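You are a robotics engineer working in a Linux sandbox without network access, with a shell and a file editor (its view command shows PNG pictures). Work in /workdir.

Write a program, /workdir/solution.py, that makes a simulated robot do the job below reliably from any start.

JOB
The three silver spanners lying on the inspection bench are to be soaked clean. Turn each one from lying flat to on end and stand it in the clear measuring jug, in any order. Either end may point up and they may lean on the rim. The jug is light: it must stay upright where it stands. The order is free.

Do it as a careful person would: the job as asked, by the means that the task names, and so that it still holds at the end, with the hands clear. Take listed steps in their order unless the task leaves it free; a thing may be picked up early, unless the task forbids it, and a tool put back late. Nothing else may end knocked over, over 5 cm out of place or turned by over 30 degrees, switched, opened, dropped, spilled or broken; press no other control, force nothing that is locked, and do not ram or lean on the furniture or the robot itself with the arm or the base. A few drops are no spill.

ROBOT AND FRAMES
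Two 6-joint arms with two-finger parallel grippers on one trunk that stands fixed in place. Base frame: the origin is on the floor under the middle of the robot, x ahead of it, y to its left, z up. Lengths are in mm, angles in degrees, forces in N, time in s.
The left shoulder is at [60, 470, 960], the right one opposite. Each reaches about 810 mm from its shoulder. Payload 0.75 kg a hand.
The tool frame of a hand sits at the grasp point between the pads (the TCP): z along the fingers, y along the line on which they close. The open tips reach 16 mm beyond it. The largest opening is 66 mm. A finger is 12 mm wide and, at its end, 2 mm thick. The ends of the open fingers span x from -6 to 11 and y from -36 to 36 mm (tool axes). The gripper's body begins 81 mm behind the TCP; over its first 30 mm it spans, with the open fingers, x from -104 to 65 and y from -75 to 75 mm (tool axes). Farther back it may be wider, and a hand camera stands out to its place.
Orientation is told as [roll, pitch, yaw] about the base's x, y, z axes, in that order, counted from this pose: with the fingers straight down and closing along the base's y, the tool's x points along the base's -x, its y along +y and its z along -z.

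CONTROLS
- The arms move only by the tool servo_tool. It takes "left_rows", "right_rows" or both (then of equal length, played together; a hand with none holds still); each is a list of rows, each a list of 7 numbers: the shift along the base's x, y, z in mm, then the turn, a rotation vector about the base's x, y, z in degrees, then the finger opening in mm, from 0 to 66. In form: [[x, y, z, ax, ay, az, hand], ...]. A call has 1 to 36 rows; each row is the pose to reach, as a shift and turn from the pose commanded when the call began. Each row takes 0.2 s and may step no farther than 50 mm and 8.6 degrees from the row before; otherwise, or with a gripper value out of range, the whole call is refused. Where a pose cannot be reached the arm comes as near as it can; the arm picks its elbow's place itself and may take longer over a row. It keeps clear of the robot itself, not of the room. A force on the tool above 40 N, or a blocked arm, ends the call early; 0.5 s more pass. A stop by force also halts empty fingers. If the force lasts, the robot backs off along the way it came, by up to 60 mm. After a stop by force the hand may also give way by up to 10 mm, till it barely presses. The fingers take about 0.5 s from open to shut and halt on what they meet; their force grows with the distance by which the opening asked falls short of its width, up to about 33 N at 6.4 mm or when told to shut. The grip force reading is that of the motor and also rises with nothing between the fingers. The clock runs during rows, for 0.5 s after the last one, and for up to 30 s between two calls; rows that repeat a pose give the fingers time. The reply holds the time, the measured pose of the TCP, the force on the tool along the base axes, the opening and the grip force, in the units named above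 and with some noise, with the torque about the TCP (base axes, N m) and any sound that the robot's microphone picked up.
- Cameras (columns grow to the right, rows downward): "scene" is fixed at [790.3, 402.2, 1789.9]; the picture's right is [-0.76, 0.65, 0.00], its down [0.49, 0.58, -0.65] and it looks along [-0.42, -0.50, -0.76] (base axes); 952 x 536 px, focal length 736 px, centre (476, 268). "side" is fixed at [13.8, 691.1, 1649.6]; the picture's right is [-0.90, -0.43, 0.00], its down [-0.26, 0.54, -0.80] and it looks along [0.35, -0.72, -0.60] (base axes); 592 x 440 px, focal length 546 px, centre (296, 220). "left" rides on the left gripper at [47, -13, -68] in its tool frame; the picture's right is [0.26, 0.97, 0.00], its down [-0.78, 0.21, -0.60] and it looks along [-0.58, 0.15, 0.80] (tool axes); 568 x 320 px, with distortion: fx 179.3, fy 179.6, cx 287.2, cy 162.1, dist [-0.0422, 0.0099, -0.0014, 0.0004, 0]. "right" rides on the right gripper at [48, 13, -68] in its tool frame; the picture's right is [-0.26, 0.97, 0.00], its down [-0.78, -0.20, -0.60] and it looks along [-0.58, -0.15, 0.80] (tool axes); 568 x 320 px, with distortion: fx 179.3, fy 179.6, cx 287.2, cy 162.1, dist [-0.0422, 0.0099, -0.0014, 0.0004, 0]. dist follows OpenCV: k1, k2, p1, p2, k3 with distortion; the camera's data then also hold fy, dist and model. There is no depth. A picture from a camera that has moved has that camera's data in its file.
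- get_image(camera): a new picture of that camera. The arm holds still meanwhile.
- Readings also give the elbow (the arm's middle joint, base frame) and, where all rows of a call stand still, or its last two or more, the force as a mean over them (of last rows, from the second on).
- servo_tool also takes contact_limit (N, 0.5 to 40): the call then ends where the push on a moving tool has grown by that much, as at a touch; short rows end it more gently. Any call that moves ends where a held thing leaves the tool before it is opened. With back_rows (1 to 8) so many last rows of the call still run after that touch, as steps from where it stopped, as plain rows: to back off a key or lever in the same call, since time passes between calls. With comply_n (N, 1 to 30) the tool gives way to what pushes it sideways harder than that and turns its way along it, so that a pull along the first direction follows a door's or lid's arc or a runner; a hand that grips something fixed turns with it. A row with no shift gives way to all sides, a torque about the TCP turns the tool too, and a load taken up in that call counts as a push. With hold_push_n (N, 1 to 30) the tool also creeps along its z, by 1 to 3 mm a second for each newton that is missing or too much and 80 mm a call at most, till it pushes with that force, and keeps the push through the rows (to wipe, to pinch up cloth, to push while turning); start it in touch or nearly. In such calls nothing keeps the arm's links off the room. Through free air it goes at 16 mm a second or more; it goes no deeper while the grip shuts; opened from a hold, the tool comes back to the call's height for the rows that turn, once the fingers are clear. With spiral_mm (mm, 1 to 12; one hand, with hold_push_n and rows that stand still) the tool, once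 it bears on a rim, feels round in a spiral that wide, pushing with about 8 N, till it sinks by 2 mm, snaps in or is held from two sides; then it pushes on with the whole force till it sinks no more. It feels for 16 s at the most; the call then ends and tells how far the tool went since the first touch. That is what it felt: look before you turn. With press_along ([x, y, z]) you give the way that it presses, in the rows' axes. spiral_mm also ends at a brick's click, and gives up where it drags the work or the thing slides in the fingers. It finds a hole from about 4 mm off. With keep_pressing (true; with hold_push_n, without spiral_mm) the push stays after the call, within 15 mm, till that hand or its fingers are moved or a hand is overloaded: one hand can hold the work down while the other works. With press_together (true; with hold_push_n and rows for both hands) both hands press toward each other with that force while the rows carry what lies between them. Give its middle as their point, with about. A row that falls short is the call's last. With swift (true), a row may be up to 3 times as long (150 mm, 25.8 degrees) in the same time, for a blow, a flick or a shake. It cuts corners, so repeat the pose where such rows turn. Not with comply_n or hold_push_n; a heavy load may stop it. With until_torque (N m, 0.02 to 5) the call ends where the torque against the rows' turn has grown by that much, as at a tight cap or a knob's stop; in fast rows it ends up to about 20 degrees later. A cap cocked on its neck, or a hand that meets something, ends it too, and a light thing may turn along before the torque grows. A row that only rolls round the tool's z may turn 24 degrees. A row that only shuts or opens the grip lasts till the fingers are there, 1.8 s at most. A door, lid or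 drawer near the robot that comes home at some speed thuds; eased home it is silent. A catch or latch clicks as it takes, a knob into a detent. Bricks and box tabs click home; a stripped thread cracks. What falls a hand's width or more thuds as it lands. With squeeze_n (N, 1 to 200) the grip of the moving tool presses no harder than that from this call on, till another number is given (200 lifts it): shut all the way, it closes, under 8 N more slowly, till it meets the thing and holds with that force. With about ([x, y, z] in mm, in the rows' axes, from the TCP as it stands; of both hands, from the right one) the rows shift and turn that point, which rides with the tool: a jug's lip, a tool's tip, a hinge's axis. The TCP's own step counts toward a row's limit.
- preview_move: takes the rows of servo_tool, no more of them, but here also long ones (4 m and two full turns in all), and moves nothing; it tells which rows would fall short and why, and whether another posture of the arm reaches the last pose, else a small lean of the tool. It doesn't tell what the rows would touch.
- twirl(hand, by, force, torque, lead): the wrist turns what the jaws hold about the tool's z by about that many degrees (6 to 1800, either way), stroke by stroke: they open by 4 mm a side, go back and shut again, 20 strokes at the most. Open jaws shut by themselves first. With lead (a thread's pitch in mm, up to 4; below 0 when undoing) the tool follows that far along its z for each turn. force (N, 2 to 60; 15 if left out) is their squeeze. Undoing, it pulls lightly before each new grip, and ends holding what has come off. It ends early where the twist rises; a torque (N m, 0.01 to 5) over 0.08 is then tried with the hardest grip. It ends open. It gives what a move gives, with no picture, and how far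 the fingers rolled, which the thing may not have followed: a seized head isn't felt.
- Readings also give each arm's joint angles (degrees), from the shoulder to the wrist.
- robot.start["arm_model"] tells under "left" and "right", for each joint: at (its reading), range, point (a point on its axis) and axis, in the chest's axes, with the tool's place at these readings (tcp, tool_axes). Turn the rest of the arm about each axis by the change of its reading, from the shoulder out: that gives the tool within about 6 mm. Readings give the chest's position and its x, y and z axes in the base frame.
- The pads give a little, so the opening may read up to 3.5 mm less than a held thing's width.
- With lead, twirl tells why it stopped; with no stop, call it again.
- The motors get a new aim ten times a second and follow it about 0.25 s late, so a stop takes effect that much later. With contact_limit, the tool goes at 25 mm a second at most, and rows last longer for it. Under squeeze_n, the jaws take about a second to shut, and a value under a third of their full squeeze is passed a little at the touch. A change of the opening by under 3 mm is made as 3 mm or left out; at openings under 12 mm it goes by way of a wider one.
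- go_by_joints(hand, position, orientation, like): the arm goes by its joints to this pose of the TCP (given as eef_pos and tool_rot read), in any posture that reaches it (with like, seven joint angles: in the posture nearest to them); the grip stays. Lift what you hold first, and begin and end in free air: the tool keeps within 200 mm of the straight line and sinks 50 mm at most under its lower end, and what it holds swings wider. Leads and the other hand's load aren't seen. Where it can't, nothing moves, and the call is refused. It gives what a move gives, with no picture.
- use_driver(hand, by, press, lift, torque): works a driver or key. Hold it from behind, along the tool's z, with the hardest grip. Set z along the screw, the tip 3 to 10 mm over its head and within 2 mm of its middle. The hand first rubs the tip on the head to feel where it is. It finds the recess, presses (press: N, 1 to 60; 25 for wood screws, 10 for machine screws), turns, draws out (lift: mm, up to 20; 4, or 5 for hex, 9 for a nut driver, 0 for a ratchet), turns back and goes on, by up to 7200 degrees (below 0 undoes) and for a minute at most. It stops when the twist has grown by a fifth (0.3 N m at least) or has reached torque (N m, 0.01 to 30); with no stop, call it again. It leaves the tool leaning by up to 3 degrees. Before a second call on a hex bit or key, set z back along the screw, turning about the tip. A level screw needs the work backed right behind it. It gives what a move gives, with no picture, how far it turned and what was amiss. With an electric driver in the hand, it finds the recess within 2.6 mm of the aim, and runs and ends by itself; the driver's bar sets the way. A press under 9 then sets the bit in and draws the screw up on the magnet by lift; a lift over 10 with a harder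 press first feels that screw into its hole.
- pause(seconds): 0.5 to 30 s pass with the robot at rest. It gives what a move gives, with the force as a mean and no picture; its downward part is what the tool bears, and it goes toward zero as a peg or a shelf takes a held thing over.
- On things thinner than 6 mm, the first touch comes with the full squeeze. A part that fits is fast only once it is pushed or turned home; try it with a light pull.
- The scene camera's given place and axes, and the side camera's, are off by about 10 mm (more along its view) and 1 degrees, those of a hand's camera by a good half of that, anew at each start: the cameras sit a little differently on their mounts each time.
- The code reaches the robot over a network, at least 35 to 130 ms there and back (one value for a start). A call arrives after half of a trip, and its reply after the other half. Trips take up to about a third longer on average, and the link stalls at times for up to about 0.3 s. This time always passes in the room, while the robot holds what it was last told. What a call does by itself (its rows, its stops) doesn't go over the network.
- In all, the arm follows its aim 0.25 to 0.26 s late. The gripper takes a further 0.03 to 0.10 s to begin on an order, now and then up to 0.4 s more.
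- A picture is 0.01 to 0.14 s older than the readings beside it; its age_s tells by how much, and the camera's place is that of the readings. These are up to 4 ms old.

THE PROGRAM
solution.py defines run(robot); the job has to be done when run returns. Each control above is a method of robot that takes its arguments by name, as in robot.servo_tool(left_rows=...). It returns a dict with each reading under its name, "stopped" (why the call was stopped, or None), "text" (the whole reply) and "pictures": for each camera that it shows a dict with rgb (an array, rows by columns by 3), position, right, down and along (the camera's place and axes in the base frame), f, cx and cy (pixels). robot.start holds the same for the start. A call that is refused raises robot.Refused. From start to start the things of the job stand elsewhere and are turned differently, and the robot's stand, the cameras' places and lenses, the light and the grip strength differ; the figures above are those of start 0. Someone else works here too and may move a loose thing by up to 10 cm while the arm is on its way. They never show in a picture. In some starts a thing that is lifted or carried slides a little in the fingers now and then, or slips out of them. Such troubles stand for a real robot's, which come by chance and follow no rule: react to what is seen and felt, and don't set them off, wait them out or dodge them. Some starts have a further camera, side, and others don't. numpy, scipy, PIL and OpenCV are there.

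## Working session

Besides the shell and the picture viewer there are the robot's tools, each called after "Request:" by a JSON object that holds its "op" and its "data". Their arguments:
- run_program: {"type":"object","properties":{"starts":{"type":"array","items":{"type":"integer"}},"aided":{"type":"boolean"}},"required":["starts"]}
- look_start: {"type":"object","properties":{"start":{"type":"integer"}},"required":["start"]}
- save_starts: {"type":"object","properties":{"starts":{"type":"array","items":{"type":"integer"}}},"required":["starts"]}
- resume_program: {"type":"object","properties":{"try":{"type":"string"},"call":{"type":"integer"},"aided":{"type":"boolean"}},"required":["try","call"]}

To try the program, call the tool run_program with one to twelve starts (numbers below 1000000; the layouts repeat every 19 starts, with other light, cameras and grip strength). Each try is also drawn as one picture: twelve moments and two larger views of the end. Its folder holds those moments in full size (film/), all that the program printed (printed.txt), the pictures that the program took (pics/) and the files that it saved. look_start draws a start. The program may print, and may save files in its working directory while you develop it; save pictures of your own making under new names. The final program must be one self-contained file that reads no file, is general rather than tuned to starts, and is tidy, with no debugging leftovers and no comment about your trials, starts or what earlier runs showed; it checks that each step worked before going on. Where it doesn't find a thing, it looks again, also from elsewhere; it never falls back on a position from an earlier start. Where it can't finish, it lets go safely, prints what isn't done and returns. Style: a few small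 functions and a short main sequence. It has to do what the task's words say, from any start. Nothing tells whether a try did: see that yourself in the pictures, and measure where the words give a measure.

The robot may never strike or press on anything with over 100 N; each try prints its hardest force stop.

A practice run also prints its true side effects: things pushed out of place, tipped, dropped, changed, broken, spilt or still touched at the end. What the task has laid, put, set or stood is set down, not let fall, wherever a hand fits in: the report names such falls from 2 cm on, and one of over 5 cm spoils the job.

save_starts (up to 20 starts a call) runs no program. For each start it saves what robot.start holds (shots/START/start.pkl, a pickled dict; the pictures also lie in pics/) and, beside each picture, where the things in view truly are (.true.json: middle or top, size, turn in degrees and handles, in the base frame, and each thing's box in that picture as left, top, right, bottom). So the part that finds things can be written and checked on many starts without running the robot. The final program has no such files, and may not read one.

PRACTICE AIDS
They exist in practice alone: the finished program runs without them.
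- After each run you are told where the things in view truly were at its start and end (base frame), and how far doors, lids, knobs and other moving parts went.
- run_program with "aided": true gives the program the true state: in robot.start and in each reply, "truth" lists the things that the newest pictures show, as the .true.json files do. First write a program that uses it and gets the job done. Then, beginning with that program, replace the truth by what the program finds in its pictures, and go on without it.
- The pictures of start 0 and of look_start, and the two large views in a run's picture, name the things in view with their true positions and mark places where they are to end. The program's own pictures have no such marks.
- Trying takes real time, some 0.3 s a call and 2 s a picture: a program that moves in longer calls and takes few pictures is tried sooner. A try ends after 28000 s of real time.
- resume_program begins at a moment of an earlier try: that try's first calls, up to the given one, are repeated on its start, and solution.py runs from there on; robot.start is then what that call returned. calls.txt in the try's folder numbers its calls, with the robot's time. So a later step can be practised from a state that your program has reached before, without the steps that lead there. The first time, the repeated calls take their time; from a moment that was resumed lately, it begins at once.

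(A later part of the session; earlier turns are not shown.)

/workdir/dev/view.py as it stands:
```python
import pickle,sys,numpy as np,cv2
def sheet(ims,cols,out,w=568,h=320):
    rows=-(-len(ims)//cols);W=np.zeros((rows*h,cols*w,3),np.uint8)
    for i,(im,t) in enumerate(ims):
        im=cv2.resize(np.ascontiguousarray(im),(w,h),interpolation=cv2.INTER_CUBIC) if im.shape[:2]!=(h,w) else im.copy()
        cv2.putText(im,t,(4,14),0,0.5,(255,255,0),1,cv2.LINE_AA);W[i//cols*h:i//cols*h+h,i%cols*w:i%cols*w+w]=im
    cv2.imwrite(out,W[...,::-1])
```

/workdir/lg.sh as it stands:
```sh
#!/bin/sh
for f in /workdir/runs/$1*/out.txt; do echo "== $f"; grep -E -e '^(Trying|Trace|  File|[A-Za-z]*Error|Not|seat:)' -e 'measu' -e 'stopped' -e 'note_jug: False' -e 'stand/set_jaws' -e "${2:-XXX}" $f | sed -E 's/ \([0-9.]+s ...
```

```bash
cd /workdir && cat src/d_act.py dev/hook.py
```

```text
# ---------------------------------------------------------------- moving

class Setback(Exception):
    """A step that did not work and is to be tried again."""


class Arm:
    """An arm with its hand camera. Moves count from the measured pose, which takes up the give of the soft joints."""

    def __init__(self, robot, hand, world):
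        self.robot, self.hand, self.world = robot, hand, world
        self.jaws, self.held, self.grip, self.origin = OPEN, None, None, None
        self.view = self.empty_view = self.mount = None
        self.mounts, self.sag = [], frame()
        self.read(robot.start)

    def read(self, reply):
        turn = euler("xyz", *reply[self.hand + "_tool_rot"]).as_rotvec(degrees=True)
        self.tool = frame(reply[self.hand + "_eef_pos"]) @ self.sag @ frame(turn=turn) @ frame(turn=vec(y=180))
        self.opening = reply[self.hand + "_opening"]

    def servo(self, rows, **options):
        try:
            reply = self.robot.servo_tool(**{self.hand + "_rows": np.asarray(rows, float).tolist()}, **options)
        except self.robot.Refused as refusal:
            raise Setback(refusal) from None
        self.read(reply)
        if self.held and self.opening < 1.2:
            self.world.lying[self.held], self.held = self.origin, None
            raise Setback("the spanner slipped out")
        if reply["stopped"]:
            raise Setback(reply["stopped"])

    def play(self, poses):
        start = self.tool
        for i in range(0, len(poses), 36):
            self.servo([[*(spot(pose) - spot(start)), *turn_between(start, pose), self.jaws] for pose in poses[i:i + 36]])
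            start = poses[i:i + 36][-1]

    def follow(self, route, step):
        effort = np.cumsum([max(norm(spot(b) - spot(a)) / step, norm(turn_between(a, b)) / 6) for a, b in zip(route, route[1:])])
        self.play(route[1:][np.searchsorted(effort, np.linspace(0, effort[-1], int(effort[-1]) + 2)[1:])])

    def move(self, goal, step=12, within=5):
        """Goes straight to the goal and makes up for what friction leaves."""
        for attempt in range(3):
            shift, turn = spot(goal) - spot(self.tool), turn_between(self.tool, goal)
            if attempt and norm(shift) < within and norm(turn) < 0.7 * within:
                break
            part = np.linspace(0, 1, 200)[:, None]
            self.follow(frame(part * shift) @ about(spot(self.tool), part * turn) @ self.tool, step)

    def reach(self, goal, step=12, within=5):
        self.move(goal, step, within)
        if norm(spot(goal) - spot(self.tool)) > within + 15 or norm(turn_between(self.tool, goal)) > 10:
            raise Setback("the arm did not get there")

    def load(self):
        """Points of what the hand holds, in the tool's frame."""
        return place(inv(self.grip), fill(spanner_boxes(self.held), 25)) if self.held else np.array([FINGERTIP])

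    def travel(self, goal):
        self.follow(plan_route(self.world, self.hand, self.tool, goal, self.load()), 20 if self.held else 30)
        self.reach(goal, within=8)

    def set_jaws(self, opening):
        self.jaws = opening
        self.play([self.tool] * 2)

    def seat(self, goal):
        """Sinks to the goal or a little beyond till borne from below, then takes the push off; tells whether it is borne."""
        for depth in (6, 12, 18, 24, 30):
            self.move(raised(goal, -depth), 4, np.inf)
            short = self.tool[2, 3] - goal[2, 3] + depth
            if short > 4.5:
                self.play([raised(self.tool, min(short + 1, 20))])
                return True
        return False

    def pinch(self):
        """Feels for the bench and shuts the jaws with their tips kept lightly on it."""
        self.jaws = 0
        self.servo([[0, 0, 0, 0, 0, 0, jaws] for jaws in [OPEN] * 7 + [0] * 5], hold_push_n=3, press_along=[0, 0, -1])

    def look(self):
        """The hand camera's view past fingers and load, placed by where it has seen the open fingertips."""
        self.view = view = take_view(self.robot, self.hand)
        if not self.held:
            self.empty_view = view
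            if len(self.mounts) < 5:
                self.mounts.append(find_mount(view, self.tool, self.opening))
        self.mount = best_of(self.mounts + [(0.15, inv(self.tool) @ view.pose)])[1]
        view.pose, view.pivot = self.tool @ self.mount, spot(self.tool @ frame(vec(z=10)))
        if self.held:
            self.note_slide()
            for box in spanner_boxes(self.held):
                view.hide(self.tool @ inv(self.grip), fill([box], 1000))
        for side in (1, -1):
            view.hide(self.tool, (FINGER_SHADOW + vec(y=self.opening / 2)) * (1, side, 1))
        return view

    def note_slide(self):
        """Measures how the spanner lies in the fingers, between which it can slide and swing."""
        swings = about(vec(2, 0, 10), vec(y=[-8, 0, 8, 18, 28]))
        guesses = [*(self.tool @ swings @ inv(self.grip)), self.tool @ inv(self.grip) @ frame(turn=vec(180))]
        score, pose = best_of(fit_held(self.view, self.held, guess) for guess in guesses)
        swing = norm(np.cross(pose[:3, 0], guesses[1][:3, 0]))
        if score > 0.14 + 0.05 * swing:
            self.grip = inv(pose) @ self.tool
        return score, pose


def take_view(robot, camera):
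    return View(robot.get_image(camera=camera)["pictures"][camera])


# ---------------------------------------------------------------- keeping track

def note_spanners(world, view):
    """Tells the lying spanners in view apart, by their lengths and last places; gives their sizes."""
    found = [item for item in find_spanners(view) if not (world.standing and behind_jug(view, world.jug, item[2]))]
    found = [(length, pose) for i, (score, length, pose) in enumerate(found[:3]) if i < 3 - len(world.standing) or score > 0.8]

    def misfit(sizes):
        scales = np.array([length / LENGTHS[size] for size, (length, _) in zip(sizes, found)])
        moves = [min(norm(spot(pose) - spot(world.lying[size])), 60) if size in world.lying else 200 if size in world.standing else 40
                 for size, (_, pose) in zip(sizes, found)]
        return np.sum(((scales - scales.mean()) / 0.03) ** 2 + np.divide(moves, 30) ** 2) + ((scales.mean() - 1) / 0.06) ** 2

    sizes = min(permutations(LENGTHS, len(found)), key=misfit) if found else ()
    seen = {size: pose for size, (length, pose) in zip(sizes, found) if abs(length / LENGTHS[size] - 1) < 0.15}
    kept = {size: old for size, old in world.lying.items() if not any(overlap(old, pose) for pose in seen.values())}
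    world.lying = kept | seen
    return seen


def behind_jug(view, jug, pose):
    sight = np.linspace(spot(pose), spot(view.pose), 200) - spot(jug)
    return np.any((norm(sight[:, :2], axis=1) < JUG_FOOT) & (sight[:, 2] < JUG_HEIGHT + 20))


def note_jug(world, arm, least=0.18):
    """Finds the jug anew in the hand's view and tells whether it stands upright. Its axis shows how far the hand sags."""
    score, pose = fit_jug(arm.view, world.jug, 14, 2.5)
    if score < 0.25 and (moved := find_jug(arm.view, world.jug[:2, 3] + [[-130], [130]]))[0] > max(least, score) + 0.03:
        score, pose = moved
    score, pose = fit_jug(arm.view, flat(pose, 0), 8, np.interp(score, (0.18, 0.28), (0.8, 2.5)))
    if score < least or abs(spot(inv(pose) @ arm.tool)[2] - arm.tool[2, 3] + BENCH) > 20:
        return False
    sag = np.degrees(np.cross(pose[:3, 2], vec(z=1)))
    upright = about(spot(arm.tool), sag)
    arm.sag, arm.tool, arm.view.pose = frame(turn=sag) @ arm.sag, upright @ arm.tool, upright @ arm.view.pose
    world.jug = frame((*spot(upright @ pose)[:2], BENCH))
    return True


def check_jug(arm, world, tool):
    """Looks at the jug from one place after another till it is seen standing."""
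    for lookout, least in zip(plan_jug_looks(world, arm, tool), (0.19, 0.17, 0.14)):
        arm.travel(lookout)
        arm.look()
        if note_jug(world, arm, least):
            return
    world.jug_lost = True
    raise Setback("the jug is not in sight")


def park(arm, inward=-15):
    """Folds the arm up high over its shoulder, away from the bench's things."""
    postures = grid([340, 400, 460], range(-60, 61, 15), [10, 20], [0], [100], [0])
    astray = abs(postures[:, 1] + inward * np.sign(SHOULDERS[arm.hand][1]))
    arm.travel(next(cheapest(arm.world, arm.hand, tool_at(arm.hand, postures), astray / 30 - postures[:, 0] / 200)))


def survey(robot, arms, world):
    """Looks the bench over with every camera; each time but the first from other places."""
    world.surveys += 1
    if world.surveys > 1:
        swings = dict(zip(SHOULDERS, LOOKOUTS[(world.surveys - 2) % len(LOOKOUTS)]))
        for arm in sorted(arms, key=lambda arm: swings[arm.hand]):
            park(arm, swings[arm.hand])
    fixed = [take_view(robot, camera) for camera in ("scene", "side") if camera in robot.start["pictures"]]
    near = [arm.look() for arm in arms]
    if world.press is None:
        world.press = find_press(fixed)
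    for views, least in ((fixed, 0.18), (near, 0.24)):
        score, jug = best_of(map(find_jug, views if world.jug_lost else []))
        if score > least:
            world.jug, world.jug_lost = frame((*spot(jug)[:2], BENCH)), False
    for i, view in enumerate(fixed + near):
        if i == 0 or len(world.lying) + len(world.standing) < len(LENGTHS):
            note_spanners(world, view)


# ---------------------------------------------------------------- the job

def choose(arms, world):
    """Looks at the next spanner from above, with the arm that suits it put first; gives (size, grip, where to lay it first or None)."""
    hand, size, grip, _ = plan_pick(world, [arm.hand for arm in arms])
    arms.sort(key=lambda arm: arm.hand != hand)
    arm, other = arms
    world.tries[size] += 1
    if min(norm((spot(other.tool) - spot(pose))[:2]) for pose in (world.lying[size], world.jug)) < 400:
        park(other)
    for lookout in plan_looks(world, arm, size, grip, high=True):
        arm.travel(lookout)
        arm.look()
        note_jug(world, arm)
        seen = note_spanners(world, arm.view)
        for pose in (face_up(world.lying[size]) for size in seen):
            if len(world.places) < 4 and not any(overlap(pose, known) for known in world.places):
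                world.places.append(pose)
        if size in seen:
            return plan_pick(world, [hand])[1:]
    world.lying.pop(size, None)
    raise Setback("the spanner is not where it was")


def grasp(arm, world, size, grip):
    """Checks the spanner's place from near, then sets the fingertips on the bench astride its shank and shuts them."""
    arm.travel(next(plan_looks(world, arm, size, grip, high=False)))
    score, seen = fit_lying(arm.look(), size, world.lying[size])
    if score < max(0.55 - 0.1 * world.tries[size], 0.2) or norm(spot(seen) - spot(world.lying[size])) > 30:
        raise Setback("the spanner has moved")
    spanner = world.lying[size] = flat(seen, 6)
    tool = face_up(spanner) @ grip
    arm.reach(raised(tool, 30))
    arm.reach(raised(tool, 18), 6, 3)
    arm.move(raised(tool, -2), 4, np.inf)
    arm.pinch()
    if not 1.2 < arm.opening < 1.2 * size + 1:
        raise Setback("the fingers missed the shank")
    arm.held, arm.grip, arm.origin = size, inv(spanner) @ tool, world.lying.pop(size)
    world.standing.pop(size, None)
    world.tries[size], world.snags, world.surveys = 0, [], 1


def lay_down(arm, world, goal):
    """Carries the spanner low to a place on the bench and lets go. One that is held on its edge is rolled over first."""
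    tool = goal @ arm.grip
    if arm.tool[2, 3] < BENCH + 60:
        arm.move(raised(arm.tool, 18), 8)
    else:
        arm.travel(lifted(arm.hand, tool, 70))
    arm.reach(raised(tool, 24), 8)
    arm.seat(tool)
    size = arm.held
    if arm.opening < 8:
        rolled = raised(about(spot(goal), np.outer([30, -30], goal[:3, 0])) @ arm.tool, 10)
        arm.move(rolled[world.cost(arm.hand, rolled).argmin()])
    arm.held, world.lying[size] = None, goal
    arm.set_jaws(arm.opening + 20)
    back_off(arm)


def line_up(arm, world):
    """Turns the held spanner on end beside the jug, looks at both, and brings it over the mouth; gives the way in."""
    if arm.tool[2, 3] < BENCH + 60:
        arm.move(lifted(arm.hand, arm.tool, 130), within=30)
    arm.look()
    before = spot(world.jug)
    check_jug(arm, world, plan_stand(world, arm.hand, arm.held, arm.grip)[1][-2] @ arm.grip)
    if norm(spot(world.jug) - before) > 45:
        raise Setback("the jug has moved")
    way = plan_stand(world, arm.hand, arm.held, arm.grip, arm.tool)[1]
    arm.travel(world.jug @ way[0] @ arm.grip)
    arm.look()
    return way


def stand(arm, world, way):
    """Lowers the spanner till it is felt on the jug's floor, lets it lean on the rim and draws the hand out."""
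    *descent, floor, _ = (world.jug @ pose @ arm.grip for pose in way)
    for tool in descent:
        arm.move(tool, 10, 5)
        if arm.tool[2, 3] > tool[2, 3] + 8:
            break
    if arm.tool[2, 3] > descent[-1][2, 3] + 8 or not arm.seat(floor) or arm.tool[2, 3] > floor[2, 3] + 16 + 4 * len(world.snags):
        world.snags.append(spot(world.jug @ way[-2])[:2])
        raise Setback("the spanner did not reach the jug's floor")
    world.standing[arm.held], arm.held = way[-1], None
    arm.set_jaws(arm.opening + 14)
    back_off(arm)
    check_jug(arm, world, arm.tool)


def back_off(arm):
    """Rises clear of jug or bench. Fingers that are shut on nothing, or are in the jug, open only afterwards."""
    points = place(arm.tool, arm.load()) - spot(arm.world.jug)
    depth = JUG_HEIGHT + 30 - points[:, 2].min()
    in_jug = depth > 0 and points[:, 2].max() > 70 and norm(points[:, :2], axis=1).min() < JUG_SPOUT
    if arm.held:
        if in_jug:
            arm.move(lifted(arm.hand, arm.tool, depth), within=10)
        return
    if in_jug:
        arm.move(raised(arm.tool, 35) @ frame(vec(z=-12)), 6, 12)
        arm.move(raised(arm.tool, 25) @ frame(vec(z=-90)), within=25)
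    elif arm.tool[2, 3] < BENCH + 200:
        if arm.jaws == 0 and arm.opening > 1.2:
            arm.set_jaws(OPEN)
        arm.move(lifted(arm.hand, arm.tool, 60), within=25)
    arm.set_jaws(OPEN)


def next_step(robot, arms, world, last):
    arm = arms[0]
    if arm.held:
        world.tries[arm.held] += 1
        if last or world.jug_lost or world.tries[arm.held] > 4 or arm.opening < 8:
            lay_down(arm, world, arm.origin)
        else:
            stand(arm, world, line_up(arm, world))
    elif last:
        park(arm)
    elif world.lying and not world.jug_lost:
        size, grip, goal = choose(arms, world)
        grasp(arms[0], world, size, grip)
        if goal is not None:
            lay_down(arms[0], world, goal @ grip @ inv(arms[0].grip))
    else:
        survey(robot, arms, world)
        return not world.missing() or world.surveys > len(LOOKOUTS) and (world.jug_lost or not world.lying)


def run(robot):
    world = World()
    arms = sorted((Arm(robot, hand, world) for hand in SHOULDERS), key=lambda arm: abs(arm.tool[1, 3]))
    for steps_left in range(STEPS, 0, -1):
        try:
            if next_step(robot, arms, world, last=steps_left <= 4):
                break
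        except Setback as setback:
            print("Trying again:", setback)
            with suppress(Setback):
                back_off(arms[0])
    for part in world.missing():
        print("Not done:", part)

# ---- dev hooks
import pickle,builtins,time as _time,sys as _sys,traceback as _tb
np.set_printoptions(precision=1,suppress=True,linewidth=220)
_OUT=open('out.txt','w');_LOG=[];_T={};_S={'n':0,'t':0}
def print(*a): builtins.print(*a,file=_OUT,flush=True)
_N={13:'thirteen',17:'seventeen',19:'nineteen'}
def _who():
    f=_sys._getframe(2);o=[]
    while f and f.f_code.co_name not in('run',):
        if f.f_code.co_name not in('play','follow','w','<dictcomp>','servo','move'):o.append(f.f_code.co_name)
        f=f.f_back
    return '/'.join(o[::-1][-2:])
def _truth(r):
    t=r.get('truth')
    if not t:return ''
    t=t['things'] if isinstance(t,dict) else t;o=''
    for x in t:
        k=x['name'].replace('oil ','oil').split()[0];old=_T.get(k);_T[k]=x
        if 'tilt' in x and k!='steel' and old and (norm(np.subtract(old['centre'],x['centre']))>1.2 or abs(old['tilt']-x['tilt'])>1):o+=f" [{k[:5]} {np.int32(x['centre'])} y{x['yaw']:.0f} t{x['tilt']} z{x['foot_top_z'][0]-860:.0f}]"
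    return o
class _Proxy:
    def __init__(s,r):s.r=r;s.start=r.start;s.Refused=r.Refused;_truth(r.start)
    def servo_tool(s,**k):
        r=s.r.servo_tool(**k);h='left' if 'left_rows' in k else 'right';_S['n']+=1;rows=k[h+'_rows']
        print(f"  #{_S['n']} {r['t']:.0f}s {_who()} {h[0]} n{len(rows)} d{np.int32(np.round(rows[-1]))} p{np.int32(np.round(r[h+'_eef_pos']))} F{np.int32(r[h+'_ft_force'])} o{r[h+'_opening']}",r['stopped'] or '',_truth(r))
        return r
    def get_image(s,camera):
        r=s.r.get_image(camera=camera);_S['n']+=1;print(f"  #{_S['n']} pic {camera}",_truth(r));return r
def _wrap(name,after,owner=None):
    f=getattr(owner,name) if owner else globals()[name]
    def w(*a,**k):
        t=_time.process_time();r=f(*a,**k);m=after(r,*a,**k)
        if m:print(f'{name}: {m} ({_time.process_time()-t:.1f}s)')
        return r
    setattr(owner,name,w) if owner else globals().__setitem__(name,w)
def _look(v,arm,picture=None):
    import copy
    v.id=len(_LOG);_LOG.append(dict(pic=v.lens,pose=v.pose,tool=arm.tool,hand=arm.hand,open=arm.opening,held=arm.held,grip=arm.grip,truth=dict(_T),world=copy.deepcopy(arm.world.__dict__),who=_who(),n=_S['n']))
    if arm.held:print(f"note_grip: v{v.id} {_S['fs'][0]:.2f} {_g(inv(_S['fs'][1])@arm.tool)} true {spot(arm.grip@inv(arm.tool)@frame(_T[_N[arm.held]]['centre'])) if _T else ''}")
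    return f"view {v.id} {arm.hand} q{posture(arm.hand,arm.tool).round()}"+(f" mount {arm.mounts[-1][0]:.2f} {spot(arm.mounts[-1][1])}" if v.id<6 and arm.mounts else '')
_wrap('look',_look,Arm)
def _tj():
    J=_T.get('measuring');return np.array(J['centre'])-15*heading(J['yaw'])-vec(z=72) if J else 0
_wrap('note_jug',lambda r,w,v,*a:_S.__setitem__('jz',v.tool[2,3]-860-spot(inv(_S['fj'][1])@_LOG[-1]['tool'])[2]) or f"{r} {spot(w.jug)-_tj()} score {_S['fj'][0]:.2f} z {_S['jz']:.0f} sag {np.degrees(v.sag[:2,2])}")
_wrap('fit_jug',lambda r,*a:_S.__setitem__('fj',r))
_wrap('note_slide',lambda r,*a:_S.__setitem__('fs',r),Arm)
_wrap('fit_lying',lambda r,v,n,P,*a,**k:f"{r[0]:.2f} shift {spot(inv(face_up(P))@r[1])} turn {turn_between(P,r[1])} err {spot(r[1])-(_T[_N[n]]['centre'] if _N[n] in _T else 0)}")
_wrap('find_spanners',lambda r,*a:_S.__setitem__('found',r))
_wrap('note_spanners',lambda r,w,v,*a:' '.join(f"{s:.2f}/{l:.0f}" for s,l,_ in _S['found'])+' -> '+' '.join(f"{n}:{spot(w.lying[n])-(_T[_N[n]]['centre'] if _N[n] in _T else 0)} y{bearing(w.lying[n][:3,0]):.0f}{'F' if w.lying[n][2,2]<0 else ''}" for n in r))
def _g(G):return f"tip{place(G,np.array([FINGERTIP]))[0]} lean{np.degrees(np.arcsin(G[2,0]*np.sign(G[2,2]))):.0f} az{bearing(G[:3,0]):.0f} side{np.degrees(G[2,1]):.0f}"
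_wrap('plan_pick',lambda r,*a:r and f"{r[0]} {r[1]} {_g(r[2])} {'' if r[3] is None else 'drag to '+str(spot(r[3]))}")
def _ps(r,W,h,n,G,*a):
    c,way=r;P=frame(spot(W.jug))@way[-2];fan=bearing(spot(W.jug)-SHOULDERS[h]);up=P[:3,0]*np.sign(P[2,0]);foot=frame(turn=vec(z=-fan))[:3,:3]@(spot(way[-2])-up*LENGTHS[n]/2)
    return a and f"{c:.1f} foot{foot[:2].round()} lean{np.degrees(np.arccos(up[2])):.0f} az{bearing(up)-fan:.0f} tool{bearing((P@G)[:3,2])-fan:.0f} q{posture(h,P@G).round()} entry{posture(h,frame(spot(W.jug))@way[0]@G).round()} centre {spot(way[-2])+_tj()}"
_wrap('plan_stand',_ps)
def _seat(r,arm,goal):
    if arm.held and _who().endswith('stand'):
        T=_T.get(_N[arm.held]);a=arm.look();f=fit_jug(a,arm.world.jug,8,2.5)
        return f"{r} high {arm.tool[2,3]-goal[2,3]:.0f} true {T['foot_top_z'][0]-860 if T else 0} jugz {_S.get('jz',0):.0f} inside score {f[0]:.2f} {spot(f[1])-spot(arm.world.jug)}"
_wrap('seat',_seat,Arm)
_run=run
def run(robot):
    try:_run(_Proxy(robot))
    except Exception:print(_tb.format_exc());builtins.print('CRASH')
    finally:pickle.dump(_LOG,open('log.pkl','wb'))
```

```bash
cd /workdir && cat src/b_vision.py; cat dev/ed.py; cat dev/lib.py; cat dev/show.py
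```

```text
# ---------------------------------------------------------------- seeing

def strokes(points, step):
    """Cuts a polyline into short pieces of equal length."""
    points = np.asarray(points, float)
    run = np.r_[0, np.cumsum(norm(np.diff(points, axis=0), axis=1))]
    cuts = np.linspace(0, run[-1], max(2, round(run[-1] / step) + 1))
    line = np.stack([np.interp(cuts, run, column) for column in points.T], 1)
    return np.stack([line[:-1], line[1:]], 1)


def arc(centre, radius, first=0, last=360):
    return centre + radius * heading(np.linspace(first, last, 60))


def spanner_outline(size):
    """The edges of shank, ring and fork, each running with the metal on its left."""
    half, ring, head = LENGTHS[size] / 2, 0.7 * size + 1.4, 1.16 * size
    along = np.linspace(2 * ring - half, half - 2.1 * size, 8)
    width = size * np.array([0.45, 0.45, 0.46, 0.46, 0.47, 0.49, 0.54, 0.67])
    shank = [strokes(vec(along, -side * width)[::side], 7) for side in (1, -1)]
    slot = size * vec([0.9, -0.26, -0.53, -0.26, 0.9], [-0.52, -0.52, 0, 0.52, 0.52])
    fork = np.r_[arc((0, 0, 0), head, -130, -39), slot, arc((0, 0, 0), head, 39, 130)]
    return [np.concatenate(shank), strokes(arc((ring - half, 0, 0), ring, 40, 320), 4),
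            strokes(place(frame((half - 1.05 * size, 0.16 * size, 0), (0, 0, 16)), fork), 4)]


def silhouette(size, eye):
    """The outline as seen from a point so near that the spanner's thickness shows."""
    parts = []
    for part, thickness in zip(spanner_outline(size), (0.18, 0.64, 0.4)):
        inward = np.cross(vec(z=1), part[:, 1] - part[:, 0])
        face = np.sign(np.sum(inward * (eye - part[:, 0]), 1) * eye[2])
        parts.append(part + vec(z=face * size * thickness / 2)[:, None])
    return parts


def jug_outline(eye):
    """Rim, foot and flanks of the jug as seen from a point in its own frame."""
    slant = (JUG_FOOT + (JUG_RIM - JUG_FOOT) * eye[2] / JUG_HEIGHT) / norm(eye[:2])
    sides = heading(bearing(eye) + np.degrees(np.arccos(min(slant, 0.95))) * np.array([1, -1]))
    flanks = [strokes([side * JUG_FOOT, side * JUG_RIM + vec(z=JUG_HEIGHT)], 7) for side in sides]
    return [strokes(arc((0, 0, JUG_HEIGHT), JUG_RIM), 7), strokes(arc((0, 0, 2), JUG_FOOT), 7), np.concatenate(flanks)]


class View:
    """A picture with its camera, ready for matching outlines against its edges."""

    def __init__(self, picture):
        self.lens, self.rgb, self.blurred = picture, np.uint8(picture["rgb"]), {}
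        self.focal = np.array([picture["f"], picture.get("fy", picture["f"])])
        self.centre = np.array([picture["cx"], picture["cy"]]) - 0.5
        self.dist = np.array(picture.get("dist", np.zeros(5)), float)
        self.pose = frame(picture["position"])
        self.pose[:3, :3] = np.c_[picture["right"], picture["down"], picture["along"]]
        self.grey = cv2.GaussianBlur(self.rgb.astype(np.float32).mean(2), (0, 0), 0.6)
        red, green, blue = cv2.split(cv2.GaussianBlur(self.rgb.astype(np.float32), (0, 0), 0.9))
        self.green = (2 * green - red - blue) / (red + green + blue + 60)
        self.colour = np.dstack([np.log(self.grey + 8) / 0.2, self.green / 0.012])
        self.clear, self.pivot = np.ones(self.grey.shape, np.uint8), spot(self.pose)
        gx, gy = cv2.Scharr(self.grey, -1, 1, 0) / 32, cv2.Scharr(self.grey, -1, 0, 1) / 32
        power = gx * gx + gy * gy
        self.edges = np.dstack([gy * gy - gx * gx, -2 * gx * gy]) / (power + 8 * np.percentile(power, 30) + 0.3)[..., None]

    def project(self, poses, points):
        """Columns and rows of the points at each pose."""
        x, y, z = np.moveaxis(np.float32(inv(self.pose) @ poses)[..., :3, :] @ np.float32(np.c_[points, np.ones(len(points))].T), -2, 0)
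        x, y = np.where(z > 5, x, 1e3) / np.maximum(z, 5), y / np.maximum(z, 5)
        k1, k2, p1, p2, _, fx, fy, cx, cy = np.float32([*self.dist, *self.focal, *self.centre])
        r = np.minimum(x * x + y * y, 6)
        bulge = 1 + k1 * r + k2 * r * r + 2 * p1 * y + 2 * p2 * x
        return cx + fx * (x * bulge + p2 * r), cy + fy * (y * bulge + p1 * r)

    def hide(self, pose, corners):
        """Leaves out what lies behind a convex body."""
        cv2.fillConvexPoly(self.clear, cv2.convexHull(np.int32(np.stack(self.project(pose, corners), 1))), 0)
        self.edges, self.blurred = self.edges * cv2.erode(self.clear, None, iterations=2)[..., None], {}

    def shows(self, poses, points):
        return cv2.remap(self.clear, *self.project(poses.reshape(-1, 4, 4), points), cv2.INTER_NEAREST) > 0

    def on_bench(self, pixels):
        """Where the pixels lie if they show something as high as a lying spanner."""
        flat = cv2.undistortPoints((pixels.reshape(-1, 1, 2) - self.centre) / self.focal, np.eye(3), self.dist)
        rays = vec(*flat[:, 0].T, 1) @ self.pose[:3, :3].T
        return spot(self.pose) + rays * (BENCH + 6 - self.pose[2, 3]) / np.minimum(rays[:, 2:], -0.01)

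    def contrast(self, poses, parts):
        """For each pose and part: how well steel inside the outline stands out from an even, greener ground."""
        pieces = np.concatenate(parts)
        inward = unit(np.cross(vec(z=1), pieces[:, 1] - pieces[:, 0]))
        inside, outside = (cv2.remap(self.colour, *self.project(poses, pieces.mean(1) + step * inward), cv2.INTER_LINEAR)
                           for step in (2.5, -6))
        ground = np.median(outside[:, ::5], axis=1, keepdims=True)
        ground = ground + np.clip(outside - ground, -2, 0) * (0.7, 0)
        inside, outside = inside - ground, outside - ground
        steel = np.clip(0.6 - np.mean(np.tanh(inside[..., 1]), 1, keepdims=True), 0, 1)
        fit = np.exp(-outside[..., 0] ** 2 - outside[..., 1] ** 2) - np.exp(-inside[..., 0] ** 2 - inside[..., 1] ** 2)
        return by_part(fit, parts) * steel

    def match(self, poses, parts, blur):
        """For each pose and part: how well the picture's edges run along the outline."""
        if blur not in self.blurred:
            self.blurred[blur] = cv2.GaussianBlur(self.edges, (0, 0), blur) - 0.7 * cv2.GaussianBlur(self.edges, (0, 0), 3 * blur)
        u, v = self.project(poses, np.concatenate(parts).swapaxes(0, 1).reshape(-1, 3))
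        (u, next_u), (v, next_v) = np.hsplit(u, 2), np.hsplit(v, 2)
        du, dv = next_u - u, next_v - v
        seen = cv2.remap(self.blurred[blur], u + du / 2, v + dv / 2, cv2.INTER_LINEAR)
        return by_part((seen[..., 0] * (du * du - dv * dv) + seen[..., 1] * 2 * du * dv) / (du * du + dv * dv + 1e-6), parts)


def by_part(fit, parts):
    return np.stack([piece.mean(1) for piece in np.hsplit(fit, np.cumsum([len(part) for part in parts])[:-1])], 1)


def all_parts(fits, strict=0.5):
    """A score for a whole outline; the stricter, the more it counts that every part is seen."""
    return (1 - strict) * fits.mean(1) + strict * fits.min(1)


def best_apart(poses, score, count, gap):
    """The best of many poses, no two of them nearer than the gap."""
    value = np.concatenate([score(batch) for batch in np.array_split(poses, len(poses) // 4000 + 1)])
    for _ in range(count):
        if value.max() > 0:
            best = poses[value.argmax()]
            value[norm(spot(poses) - spot(best), axis=1) < gap] = 0
            yield best


def find_spanners(view):
    """Things that look like lying spanners, as (score, length, pose), the best first."""
    outline = spanner_outline(17)

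    def varied(pose, along, across, yaw, length):
        varied = pose @ frame(vec(along, across), vec(z=yaw))
        varied[..., :3, :3] *= abs(length[:, None, None] / LENGTHS[17]) ** np.array([1, 1.7, 1])
        return varied

    def likeness(poses, blur):
        return all_parts(view.contrast(poses, outline) + view.match(poses, outline, blur))

    lines = cv2.createLineSegmentDetector().detect(np.uint8(view.grey))[0]
    ends = view.on_bench(np.zeros(4) if lines is None else lines).reshape(-1, 2, 3)
    seeds = [frame((a + b) / 2, vec(z=bearing(b - a))) for a, b in ends
             if 40 < norm(b - a) < 220 and np.all((a[:2] > WORK_AREA[0]) & (a[:2] < WORK_AREA[1]))]
    if not seeds:
        return []
    seeds = varied(np.array(seeds)[:, None], *grid(np.arange(-49, 50, 7), (-7, 0, 7), (0, 180), (175, 195, 215)).T)
    found = []
    for seed in best_apart(seeds.reshape(-1, 4, 4), lambda poses: view.contrast(poses, outline).mean(1), 8, 30):
        length, start = norm(seed[:3, 0]) * LENGTHS[17], frame(spot(seed), vec(z=bearing(seed[:3, 0])))
        for side in start @ frame(turn=[(0, 0, 0), (180, 0, 0), (0, 180, 0), (0, 0, 180)]):
            x, score = search(lambda x, blur: likeness(varied(side, *(x + (0, 0, 0, length)).T), blur), (6, 2, 2, 12), (2, 2, 1, 1, 1), 100)
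            if score > 0.6 and 155 < length + x[3] < 250:
                found.append((score, length + x[3], side @ frame(vec(*x[:2]), vec(z=x[2]))))
    found.sort(key=lambda item: -item[0])
    return [item for i, item in enumerate(found) if not any(overlap(item[2], other[2]) for other in found[:i])]


def overlap(first, second):
    """Whether two poses are those of one and the same spanner."""
    between = inv(first) @ second
    return abs(between[0, 3]) < 150 and abs(between[1, 3]) < 20 and abs(between[0, 0]) > 0.97


def find_jug(view, area=WORK_AREA):
    """The place within the area that looks most like the jug, as (score, pose)."""
    places = grid(*(np.arange(a, b, 4) for a, b in area.T), [BENCH])
    to_eye = spot(view.pose) - places
    outline = jug_outline(vec(np.median(norm(to_eye[:, :2], axis=1)), 0, to_eye[0, 2]))
    seeds = best_apart(frame(places, vec(z=bearing(to_eye))), lambda poses: all_parts(view.match(poses, outline, 2)), 8, 20)
    return best_of(fit_jug(view, seed, 10, 2) for seed in seeds)


def fit_jug(view, jug, shift, tilt):
    outline = jug_outline(spot(inv(jug) @ view.pose))
    return fit(view, jug, outline, (shift, shift, 5, tilt, tilt, 0), (4, 3, 3, 2, 2, 1.5, 1.5, 1, 1, 1))


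def fit_lying(view, size, pose):
    return fit(view, pose, spanner_outline(size), (12, 12, 4, 2, 2.5, 4), (4, 3, 3, 2, 2, 1.5, 1.5, 1.5), lying=True)


def fit_held(view, size, pose):
    outline = silhouette(size, spot(inv(pose) @ view.pose))
    return fit(view, pose, outline, (7, 1, 2, 1, 5, 1.5), (8, 6, 6, 4, 4, 4, 3, 3, 3, 2, 2, 2, 2), strict=0, count=500)


def fit(view, pose, outline, spread, blurs, lying=False, strict=0.5, count=300):
    """Shifts and turns an outline near a pose till its parts in view lie on the picture's edges; gives (score, pose)."""
    shown = [view.shows(pose, part[:, 0])[0] for part in outline]
    outline = [part[pieces] for part, pieces in zip(outline, shown) if pieces.mean() > 0.25]
    if not outline:
        return 0, pose
    pivot = spot(inv(pose) @ frame(view.pivot))

    def varied(x):
        return pose @ frame(x[..., :3] - np.cross(np.radians(x[..., 3:]), pivot) * (0, 0, 1), x[..., 3:])

    def score(x, blur):
        poses, doubt = varied(x), np.sum((x / np.maximum(spread, 1e-9)) ** 2, 1)
        if lying:
            return all_parts(view.match(poses, outline, blur) + view.contrast(poses, outline)) - 0.015 * doubt
        return all_parts(view.match(poses, outline, blur), strict) - 0.005 / blur * doubt

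    x, value = search(score, spread, blurs, count)
    return value * np.concatenate(shown).mean() ** 0.5, varied(x)


def find_press(views):
    """The pose of the green press, which towers over everything else near the spanners, or None."""
    votes = [np.float32(np.where(view.green > 0.11, 1, -0.7 * (view.grey > 70)))[::4, ::4].copy() for view in views]
    body, corners = fill(PRESS_BODY, 60), fill(PRESS_BODY, 1000)

    def on_green(poses):
        return sum(cv2.remap(vote, *np.divide(view.project(poses, body), 4), cv2.INTER_LINEAR).mean(1) for view, vote in zip(views, votes))

    def covered(poses, _):
        total = np.zeros(len(poses))
        for view, vote in zip(views, votes):
            for i, boxes in enumerate(np.int32(np.dstack(view.project(poses, corners)) / 4 + 0.5).reshape(len(poses), -1, 8, 2)):
                mask = np.zeros(vote.shape, np.uint8)
                for box in boxes[abs(boxes).max((1, 2)) < 500]:
                    cv2.fillConvexPoly(mask, cv2.convexHull(box), 1)
                total[i] += vote[mask > 0].sum() / (np.sum(vote > 0) + 300)
        return total

    x, y, yaw = grid(*(np.arange(a, b, 25) for a, b in WORK_AREA.T), np.arange(0, 360, 45)).T
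    for seed in best_apart(frame(vec(x, y, BENCH), vec(z=yaw)), on_green, 1, 0):
        x, _ = search(lambda x, _: covered(seed @ frame(x * (1, 1, 0), x * (0, 0, 1)), _), (60, 60, 150), (2, 2, 1, 1, 1, 1), 700)
        return seed @ frame(x * (1, 1, 0), x * (0, 0, 1))


def find_mount(view, tool, opening):
    """Where the hand camera truly sits on the tool, from where it sees the fingertips; gives (score, pose)."""
    edges = [vec([12, 7, -3, -13], side * (opening / 2 + np.array([5.5, 0, 0, 1.2])), [-4, 16, 16, -24]) for side in (1, -1)]
    outline = [strokes(edge[i:i + 2], 2) for edge in edges for i in range(3)]
    shifts = grid(np.arange(-21, 22, 1.5), np.arange(-21, 22, 1.5), np.arange(-39, 40, 2)) @ view.pose[:3, :3].T
    seeds = best_apart(frame(shifts) @ tool, lambda poses: all_parts(view.match(poses, outline, 2)), 4, 5)
    score, fingers = best_of(fit(view, seed, outline, (2, 2, 2, 0.4, 0.4, 0.4), (1.5, 1, 1, 1, 1)) for seed in [tool, *seeds])
    return score, inv(fingers) @ view.pose


def best_of(results):
    return max(results, key=lambda result: result[0], default=(0, None))


def sub(f,*pairs):
    import glob
    f=glob.glob(f'/workdir/src/{f}_*.py')[0] if len(f)==1 else f;s=open(f).read()
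    for a,b in zip(pairs[::2],pairs[1::2]):
        assert s.count(a)==1,(s.count(a),a);s=s.replace(a,b)
    open(f,'w').write(s)
def func(f,name,new):
    import glob,re
    f=glob.glob(f'/workdir/src/{f}_*.py')[0];s=open(f).read()
    m=re.search(rf'^( *)def {name}\(',s,re.M);ind=m.group(1)
    e=re.search(r'\n+(?= {0,%d}\S)|\n*\Z'%len(ind),s[m.end():])
    open(f,'w').write(s[:m.start()]+new.strip('\n')+s[m.end()+e.start():] if new else s[:m.start()]+s[m.end()+e.end():])
import sys,time,pickle,glob;sys.path.insert(0,'/workdir/dev')
from view import sheet
exec(''.join(open(f).read() for f in sorted(glob.glob('/workdir/src/*.py'))))
np.set_printoptions(precision=1,suppress=True,linewidth=200);cv2.setNumThreads(1)
N={13:'thirteen',17:'seventeen',19:'nineteen'}
def logs(r):return pickle.load(open(glob.glob(f'/workdir/runs/{r}*/log.pkl')[0] if '_' not in r else f'/workdir/runs/{r}/log.pkl','rb'))
def mk(e):
    V=View(e['pic']);V.pose=e['pose'];W=World();W.__dict__.update(e['world']);return V,W
def tj(e):
    J=e['truth']['measuring'];return frame(np.array(J['centre'])-15*heading(J['yaw'])-vec(z=72),vec(z=J['yaw']))
def draw(im,V,pose,parts,col,k=1):
    u,v=V.project(pose,np.concatenate(parts)[:,0])
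    for a,b in zip(u,v):
        if abs(a)<2000 and abs(b)<2000:cv2.circle(im,(int((a+.5)*k*8-4),int((b+.5)*k*8-4)),5,col,-1,cv2.LINE_AA,3)
def big(V,k):return cv2.resize(V.rgb,None,fx=k,fy=k,interpolation=cv2.INTER_CUBIC)
def djug(im,V,J,col,k=1):draw(im,V,J,jug_outline(spot(inv(J)@V.pose)),col,k)
from lib import *
ids=[(logs(r),i) for r,I in zip(sys.argv[1].split("+"),sys.argv[2].split("+")) for i in eval(I+",")];k=float(sys.argv[3]) if len(sys.argv)>3 else 1;ims=[]
for L,i in ids:
    e=L[i];V,_=mk(e);im=big(V,k);n=L[min(i+1,len(L)-1)];W=mk(n)[1]
    if len(sys.argv)<5:
        if W.jug is not None:djug(im,V,W.jug,(255,0,0),k)
        for s,P in W.lying.items():draw(im,V,P,spanner_outline(s),(0,0,255),k)
        for s,P in W.standing.items():
            if s!=e['held']:draw(im,V,frame(spot(W.jug))@P,spanner_outline(s),(255,0,255),k)
        if e['held']:draw(im,V,e['tool']@inv(n['grip']),spanner_outline(e['held']),(255,255,0),k)
    ims.append((im,f"{i} {e['who']}"))
sheet(ims,2 if k>1 else 3,'/tmp/s.png',int(568*k),int(320*k))
```

```bash
cd /workdir && ./lg.sh 021 'plan_stand|plan_pick' | head -90; ls runs | tail -12
```

```text
== /workdir/runs/021_start4/out.txt
plan_pick: left 13 tip[28.6 0. -6. ] lean-4 az0 side0 
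plan_pick: left 13 tip[28.6 0. -6. ] lean-4 az0 side0 
plan_stand: 27.5 foot[-11. 8.] lean18 az21 tool21 q[540. -47. 85. 111. 29. 61.] entry[529. -50. 73. 124. 37. 55.] centre [622.8 13.5 947. ]
 #36 165s next_step/stand o13.2 [measu [621 9 932] y0 t0 z0] [thirt [614 12 1002] y-10 t80 z54]
Trying again: the spanner did not reach the jug's floor
 #39 170s back_off o13.2 [measu [627 12 932] y-3 t0 z0] [thirt [628 21 1016] y-6 t80 z68]
 #42 177s check_jug/travel o0.0 stopped in row 16 (left hand): the held thing left the tool [measu [642 0 932] y31 t0 z0] [thirt [519 -16 881] y-64 t10 z0]
Trying again: the spanner slipped out
plan_pick: left 13 tip[28.6 0. -6. ] lean-4 az0 side0 
plan_pick: left 13 tip[-28.6 0. -6. ] lean44 az-168 side0 drag to [371.6 49. 866. ]
 #51 204s grasp/travel o41.8 stopped in row 29 (left hand): the arm was blocked 
Trying again: stopped in row 29 (left hand): the arm was blocked
plan_pick: left 13 tip[-28.6 0. -6. ] lean44 az-168 side0 drag to [371.6 49. 866. ]
 #54 210s choose/travel o41.8 stopped in row 6 (left hand): the arm was blocked 
Trying again: stopped in row 6 (left hand): the arm was blocked
plan_pick: left 17 tip[0. 0. -6.] lean20 az180 side0 drag to [371.6 49. 866. ]
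plan_pick: left 17 tip[-24.4 0. -6. ] lean4 az180 side0 
plan_stand: 33.1 foot[-24. 5.] lean18 az21 tool13 q[571. -43. 80. 51. 20. 123.] entry[561. -46. 68. 80. 20. 100.] centre [644. 1.3 960.1]
 #81 258s stand/seat o16.4 [measu [645 -2 933] y31 t0 z0] [seven [641 1 991] y166 t76 z31]
seat: True high 24 true 30.0 jugz -0 inside score 0.19 [6.2 0.8 -7.3]
Trying again: the spanner did not reach the jug's floor
plan_stand: 38.1 foot[-17. 15.] lean18 az29 tool12 q[579. -41. 80. 39. 19. 133.] entry[570. -46. 67. 69. 20. 111.] centre [659.4 6.9 960.2]
 #101 290s stand/seat o16.4 [measu [650 -5 933] y29 t0 z0] [seven [657 3 989] y170 t76 z28]
seat: True high 26 true 28.0 jugz -0 inside score 0.20 [7.5 2.2 -4.4]
Trying again: the spanner did not reach the jug's floor
plan_stand: 42.2 foot[-31. -7.] lean17 az12 tool7 q[574. -43. 79. 28. 17. 148.] entry[566. -44. 66. 53. 13. 126.] centre [635.2 -11.5 960.5]
 #122 322s next_step/stand o16.4 [measu [646 -4 932] y29 t0 z0] [seven [624 -7 991] y149 t70 z34]
 #124 325s stand/seat o16.4 [measu [647 -5 932] y29 t0 z0] [seven [627 -13 975] y151 t69 z18]
seat: True high 8 true 22.0 jugz -3 inside score 0.13 [-9.4 -8.2 -7.2]
 #127 327s stand/set_jaws o30.4 [measu [648 -7 932] y30 t0 z0] [seven [645 -25 949] y148 t55 z2]
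plan_pick: left 13 tip[-28.6 0. -6. ] lean44 az-168 side0 drag to [371.6 49. 866. ]
plan_pick: left 13 tip[-28.6 0. -6. ] lean44 az180 side0 drag to [371.6 49. 866. ]
plan_pick: right 13 tip[28.6 0. -6. ] lean12 az0 side0 
 #160 385s park/travel o41.8 stopped in row 8 (left hand): the force on the tool passed its limit at 44 N (the readings are from after the stop) 
Trying again: stopped in row 8 (left hand): the force on the tool passed its limit at 44 N (the readings are from after the stop)
plan_pick: right 13 tip[28.6 0. -6. ] lean12 az0 side0 
 #162 388s park/travel o41.8 stopped in row 3 (left hand): the force on the tool passed its limit at 40 N (the readings are from after the stop) 
Trying again: stopped in row 3 (left hand): the force on the tool passed its limit at 40 N (the readings are from after the stop)
plan_pick: right 13 tip[28.6 0. -6. ] lean12 az0 side0 
 #164 391s park/travel o41.8 stopped in row 3 (left hand): the force on the tool passed its limit at 44 N (the readings are from after the stop) 
Trying again: stopped in row 3 (left hand): the force on the tool passed its limit at 44 N (the readings are from after the stop)
plan_pick: right 13 tip[28.6 0. -6. ] lean12 az0 side0 
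 #166 395s park/travel o41.8 stopped in row 3 (left hand): the force on the tool passed its limit at 40 N (the readings are from after the stop) 
Trying again: stopped in row 3 (left hand): the force on the tool passed its limit at 40 N (the readings are from after the stop)
plan_pick: right 13 tip[28.6 0. -6. ] lean12 az0 side0 
 #168 398s park/travel o41.8 stopped in row 3 (left hand): the force on the tool passed its limit at 45 N (the readings are from after the stop) 
Trying again: stopped in row 3 (left hand): the force on the tool passed its limit at 45 N (the readings are from after the stop)
plan_pick: right 13 tip[28.6 0. -6. ] lean12 az0 side0 
 #170 401s park/travel o41.8 stopped in row 3 (left hand): the force on the tool passed its limit at 43 N (the readings are from after the stop) 
Trying again: stopped in row 3 (left hand): the force on the tool passed its limit at 43 N (the readings are from after the stop)
plan_pick: right 13 tip[28.6 0. -6. ] lean12 az0 side0 
 #172 405s park/travel o41.8 stopped in row 3 (left hand): the force on the tool passed its limit at 42 N (the readings are from after the stop) 
Trying again: stopped in row 3 (left hand): the force on the tool passed its limit at 42 N (the readings are from after the stop)
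plan_pick: right 13 tip[28.6 0. -6. ] lean12 az0 side0 
 #174 408s park/travel o41.8 stopped in row 3 (left hand): the force on the tool passed its limit at 43 N (the readings are from after the stop) 
Trying again: stopped in row 3 (left hand): the force on the tool passed its limit at 43 N (the readings are from after the stop)
plan_pick: right 13 tip[28.6 0. -6. ] lean12 az0 side0 
 #176 412s park/travel o41.8 stopped in row 3 (left hand): the force on the tool passed its limit at 44 N (the readings are from after the stop) 
Trying again: stopped in row 3 (left hand): the force on the tool passed its limit at 44 N (the readings are from after the stop)
plan_pick: right 13 tip[28.6 0. -6. ] lean12 az0 side0 
 #178 416s park/travel o41.8 stopped in row 4 (left hand): the force on the tool passed its limit at 41 N (the readings are from after the stop) 
Trying again: stopped in row 4 (left hand): the force on the tool passed its limit at 41 N (the readings are from after the stop)
plan_pick: right 13 tip[28.6 0. -6. ] lean12 az0 side0 
 #180 420s park/travel o41.8 stopped in row 3 (left hand): the force on the tool passed its limit at 40 N (the readings are from after the stop) 
Trying again: stopped in row 3 (left hand): the force on the tool passed its limit at 40 N (the readings are from after the stop)
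plan_pick: right 13 tip[28.6 0. -6. ] lean12 az0 side0 
 #182 423s park/travel o41.8 stopped in row 3 (left hand): the force on the tool passed its limit at 40 N (the readings are from after the stop) 
Trying again: stopped in row 3 (left hand): the force on the tool passed its limit at 40 N (the readings are from after the stop)
plan_pick: right 13 tip[28.6 0. -6. ] lean12 az0 side0 
 #184 426s park/travel o41.8 stopped in row 3 (left hand): the force on the tool passed its limit at 40 N (the readings are from after the stop) 
Trying again: stopped in row 3 (left hand): the force on the tool passed its limit at 40 N (the readings are from after the stop)
plan_pick: right 13 tip[28.6 0. -6. ] lean12 az0 side0 
plan_pick: right 13 tip[28.6 0. -6. ] lean12 az0 side0 
plan_stand: 39.4 foot[-34. -10.] lean17 az-14 tool-9 q[559. 39. 77. -20. 25. -155.] entry[556. 42. 63. -35. 23. -144.] centre [636.9 -33.1 947.8]
 #213 478s stand/seat o13.6 [measu [651 -5 932] y30 t0 z0] [seven [648 -23 949] y149 t55 z2] [thirt [636 -36 979] y28 t78 z33]
 #214 479s stand/seat o13.6 [measu [650 -6 933] y30 t1 z0] [thirt [635 -38 978] y28 t76 z32]
seat: True high 26 true 32.0 jugz -4 inside score 0.14 [-7. 5.3 8.7]
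Trying again: the spanner did not reach the jug's floor
 #216 483s back_off o13.6 [measu [651 -6 932] y30 t0 z0] [thirt [646 -31 1084] y13 t83 z136]
plan_stand: 44.1 foot[-33. -15.] lean17 az-35 tool-14 q[556. 39. 77. -30. 25. -139.] entry[561. 44. 64. -50. 30. -128.] centre [647.5 -43.7 947.5]
 #233 508s next_step/stand o13.2 [measu [650 -7 933] y31 t1 z-1] [seven [648 -25 950] y148 t55 z4] [thirt [641 -51 989] y2 t79 z41]
 #234 511s stand/seat o13.2 [measu [651 -6 933] y31 t0 z0] [seven [648 -23 949] y149 t55 z3] [thirt [642 -49 989] y-4 t79 z42]
seat: True high 33 true 42.0 jugz -4 inside score 0.18 [2.9 6.3 2.2]
Trying again: the spanner did not reach the jug's floor
 #237 515s back_off o13.2 [measu [651 -7 932] y31 t0 z0] [thirt [649 -47 1058] y-18 t82 z110]
plan_stand: 47.6 foot[-17. -13.] lean18 az-27 tool-10 q[570. 38. 77. -20. 28. -151.] entry[560. 43. 64. -43. 26. -135.] centre [659.1 -30.4 947.4]
 #252 539s stand/seat o13.2 [measu [656 -4 933] y34 t0 z0] [seven [655 -21 949] y152 t55 z3] [thirt [657 -36 987] y5 t79 z40]
seat: True high 30 true 39.0 jugz -5 inside score 0.11 [5.1 7.2 6.2]
Trying again: the spanner did not reach the jug's floor
017_start4
018_start0
018_start2
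019_start4
019_start7
020_start1
020_start10
020_start16
020_start2
020_start3
020_start6
021_start4
```

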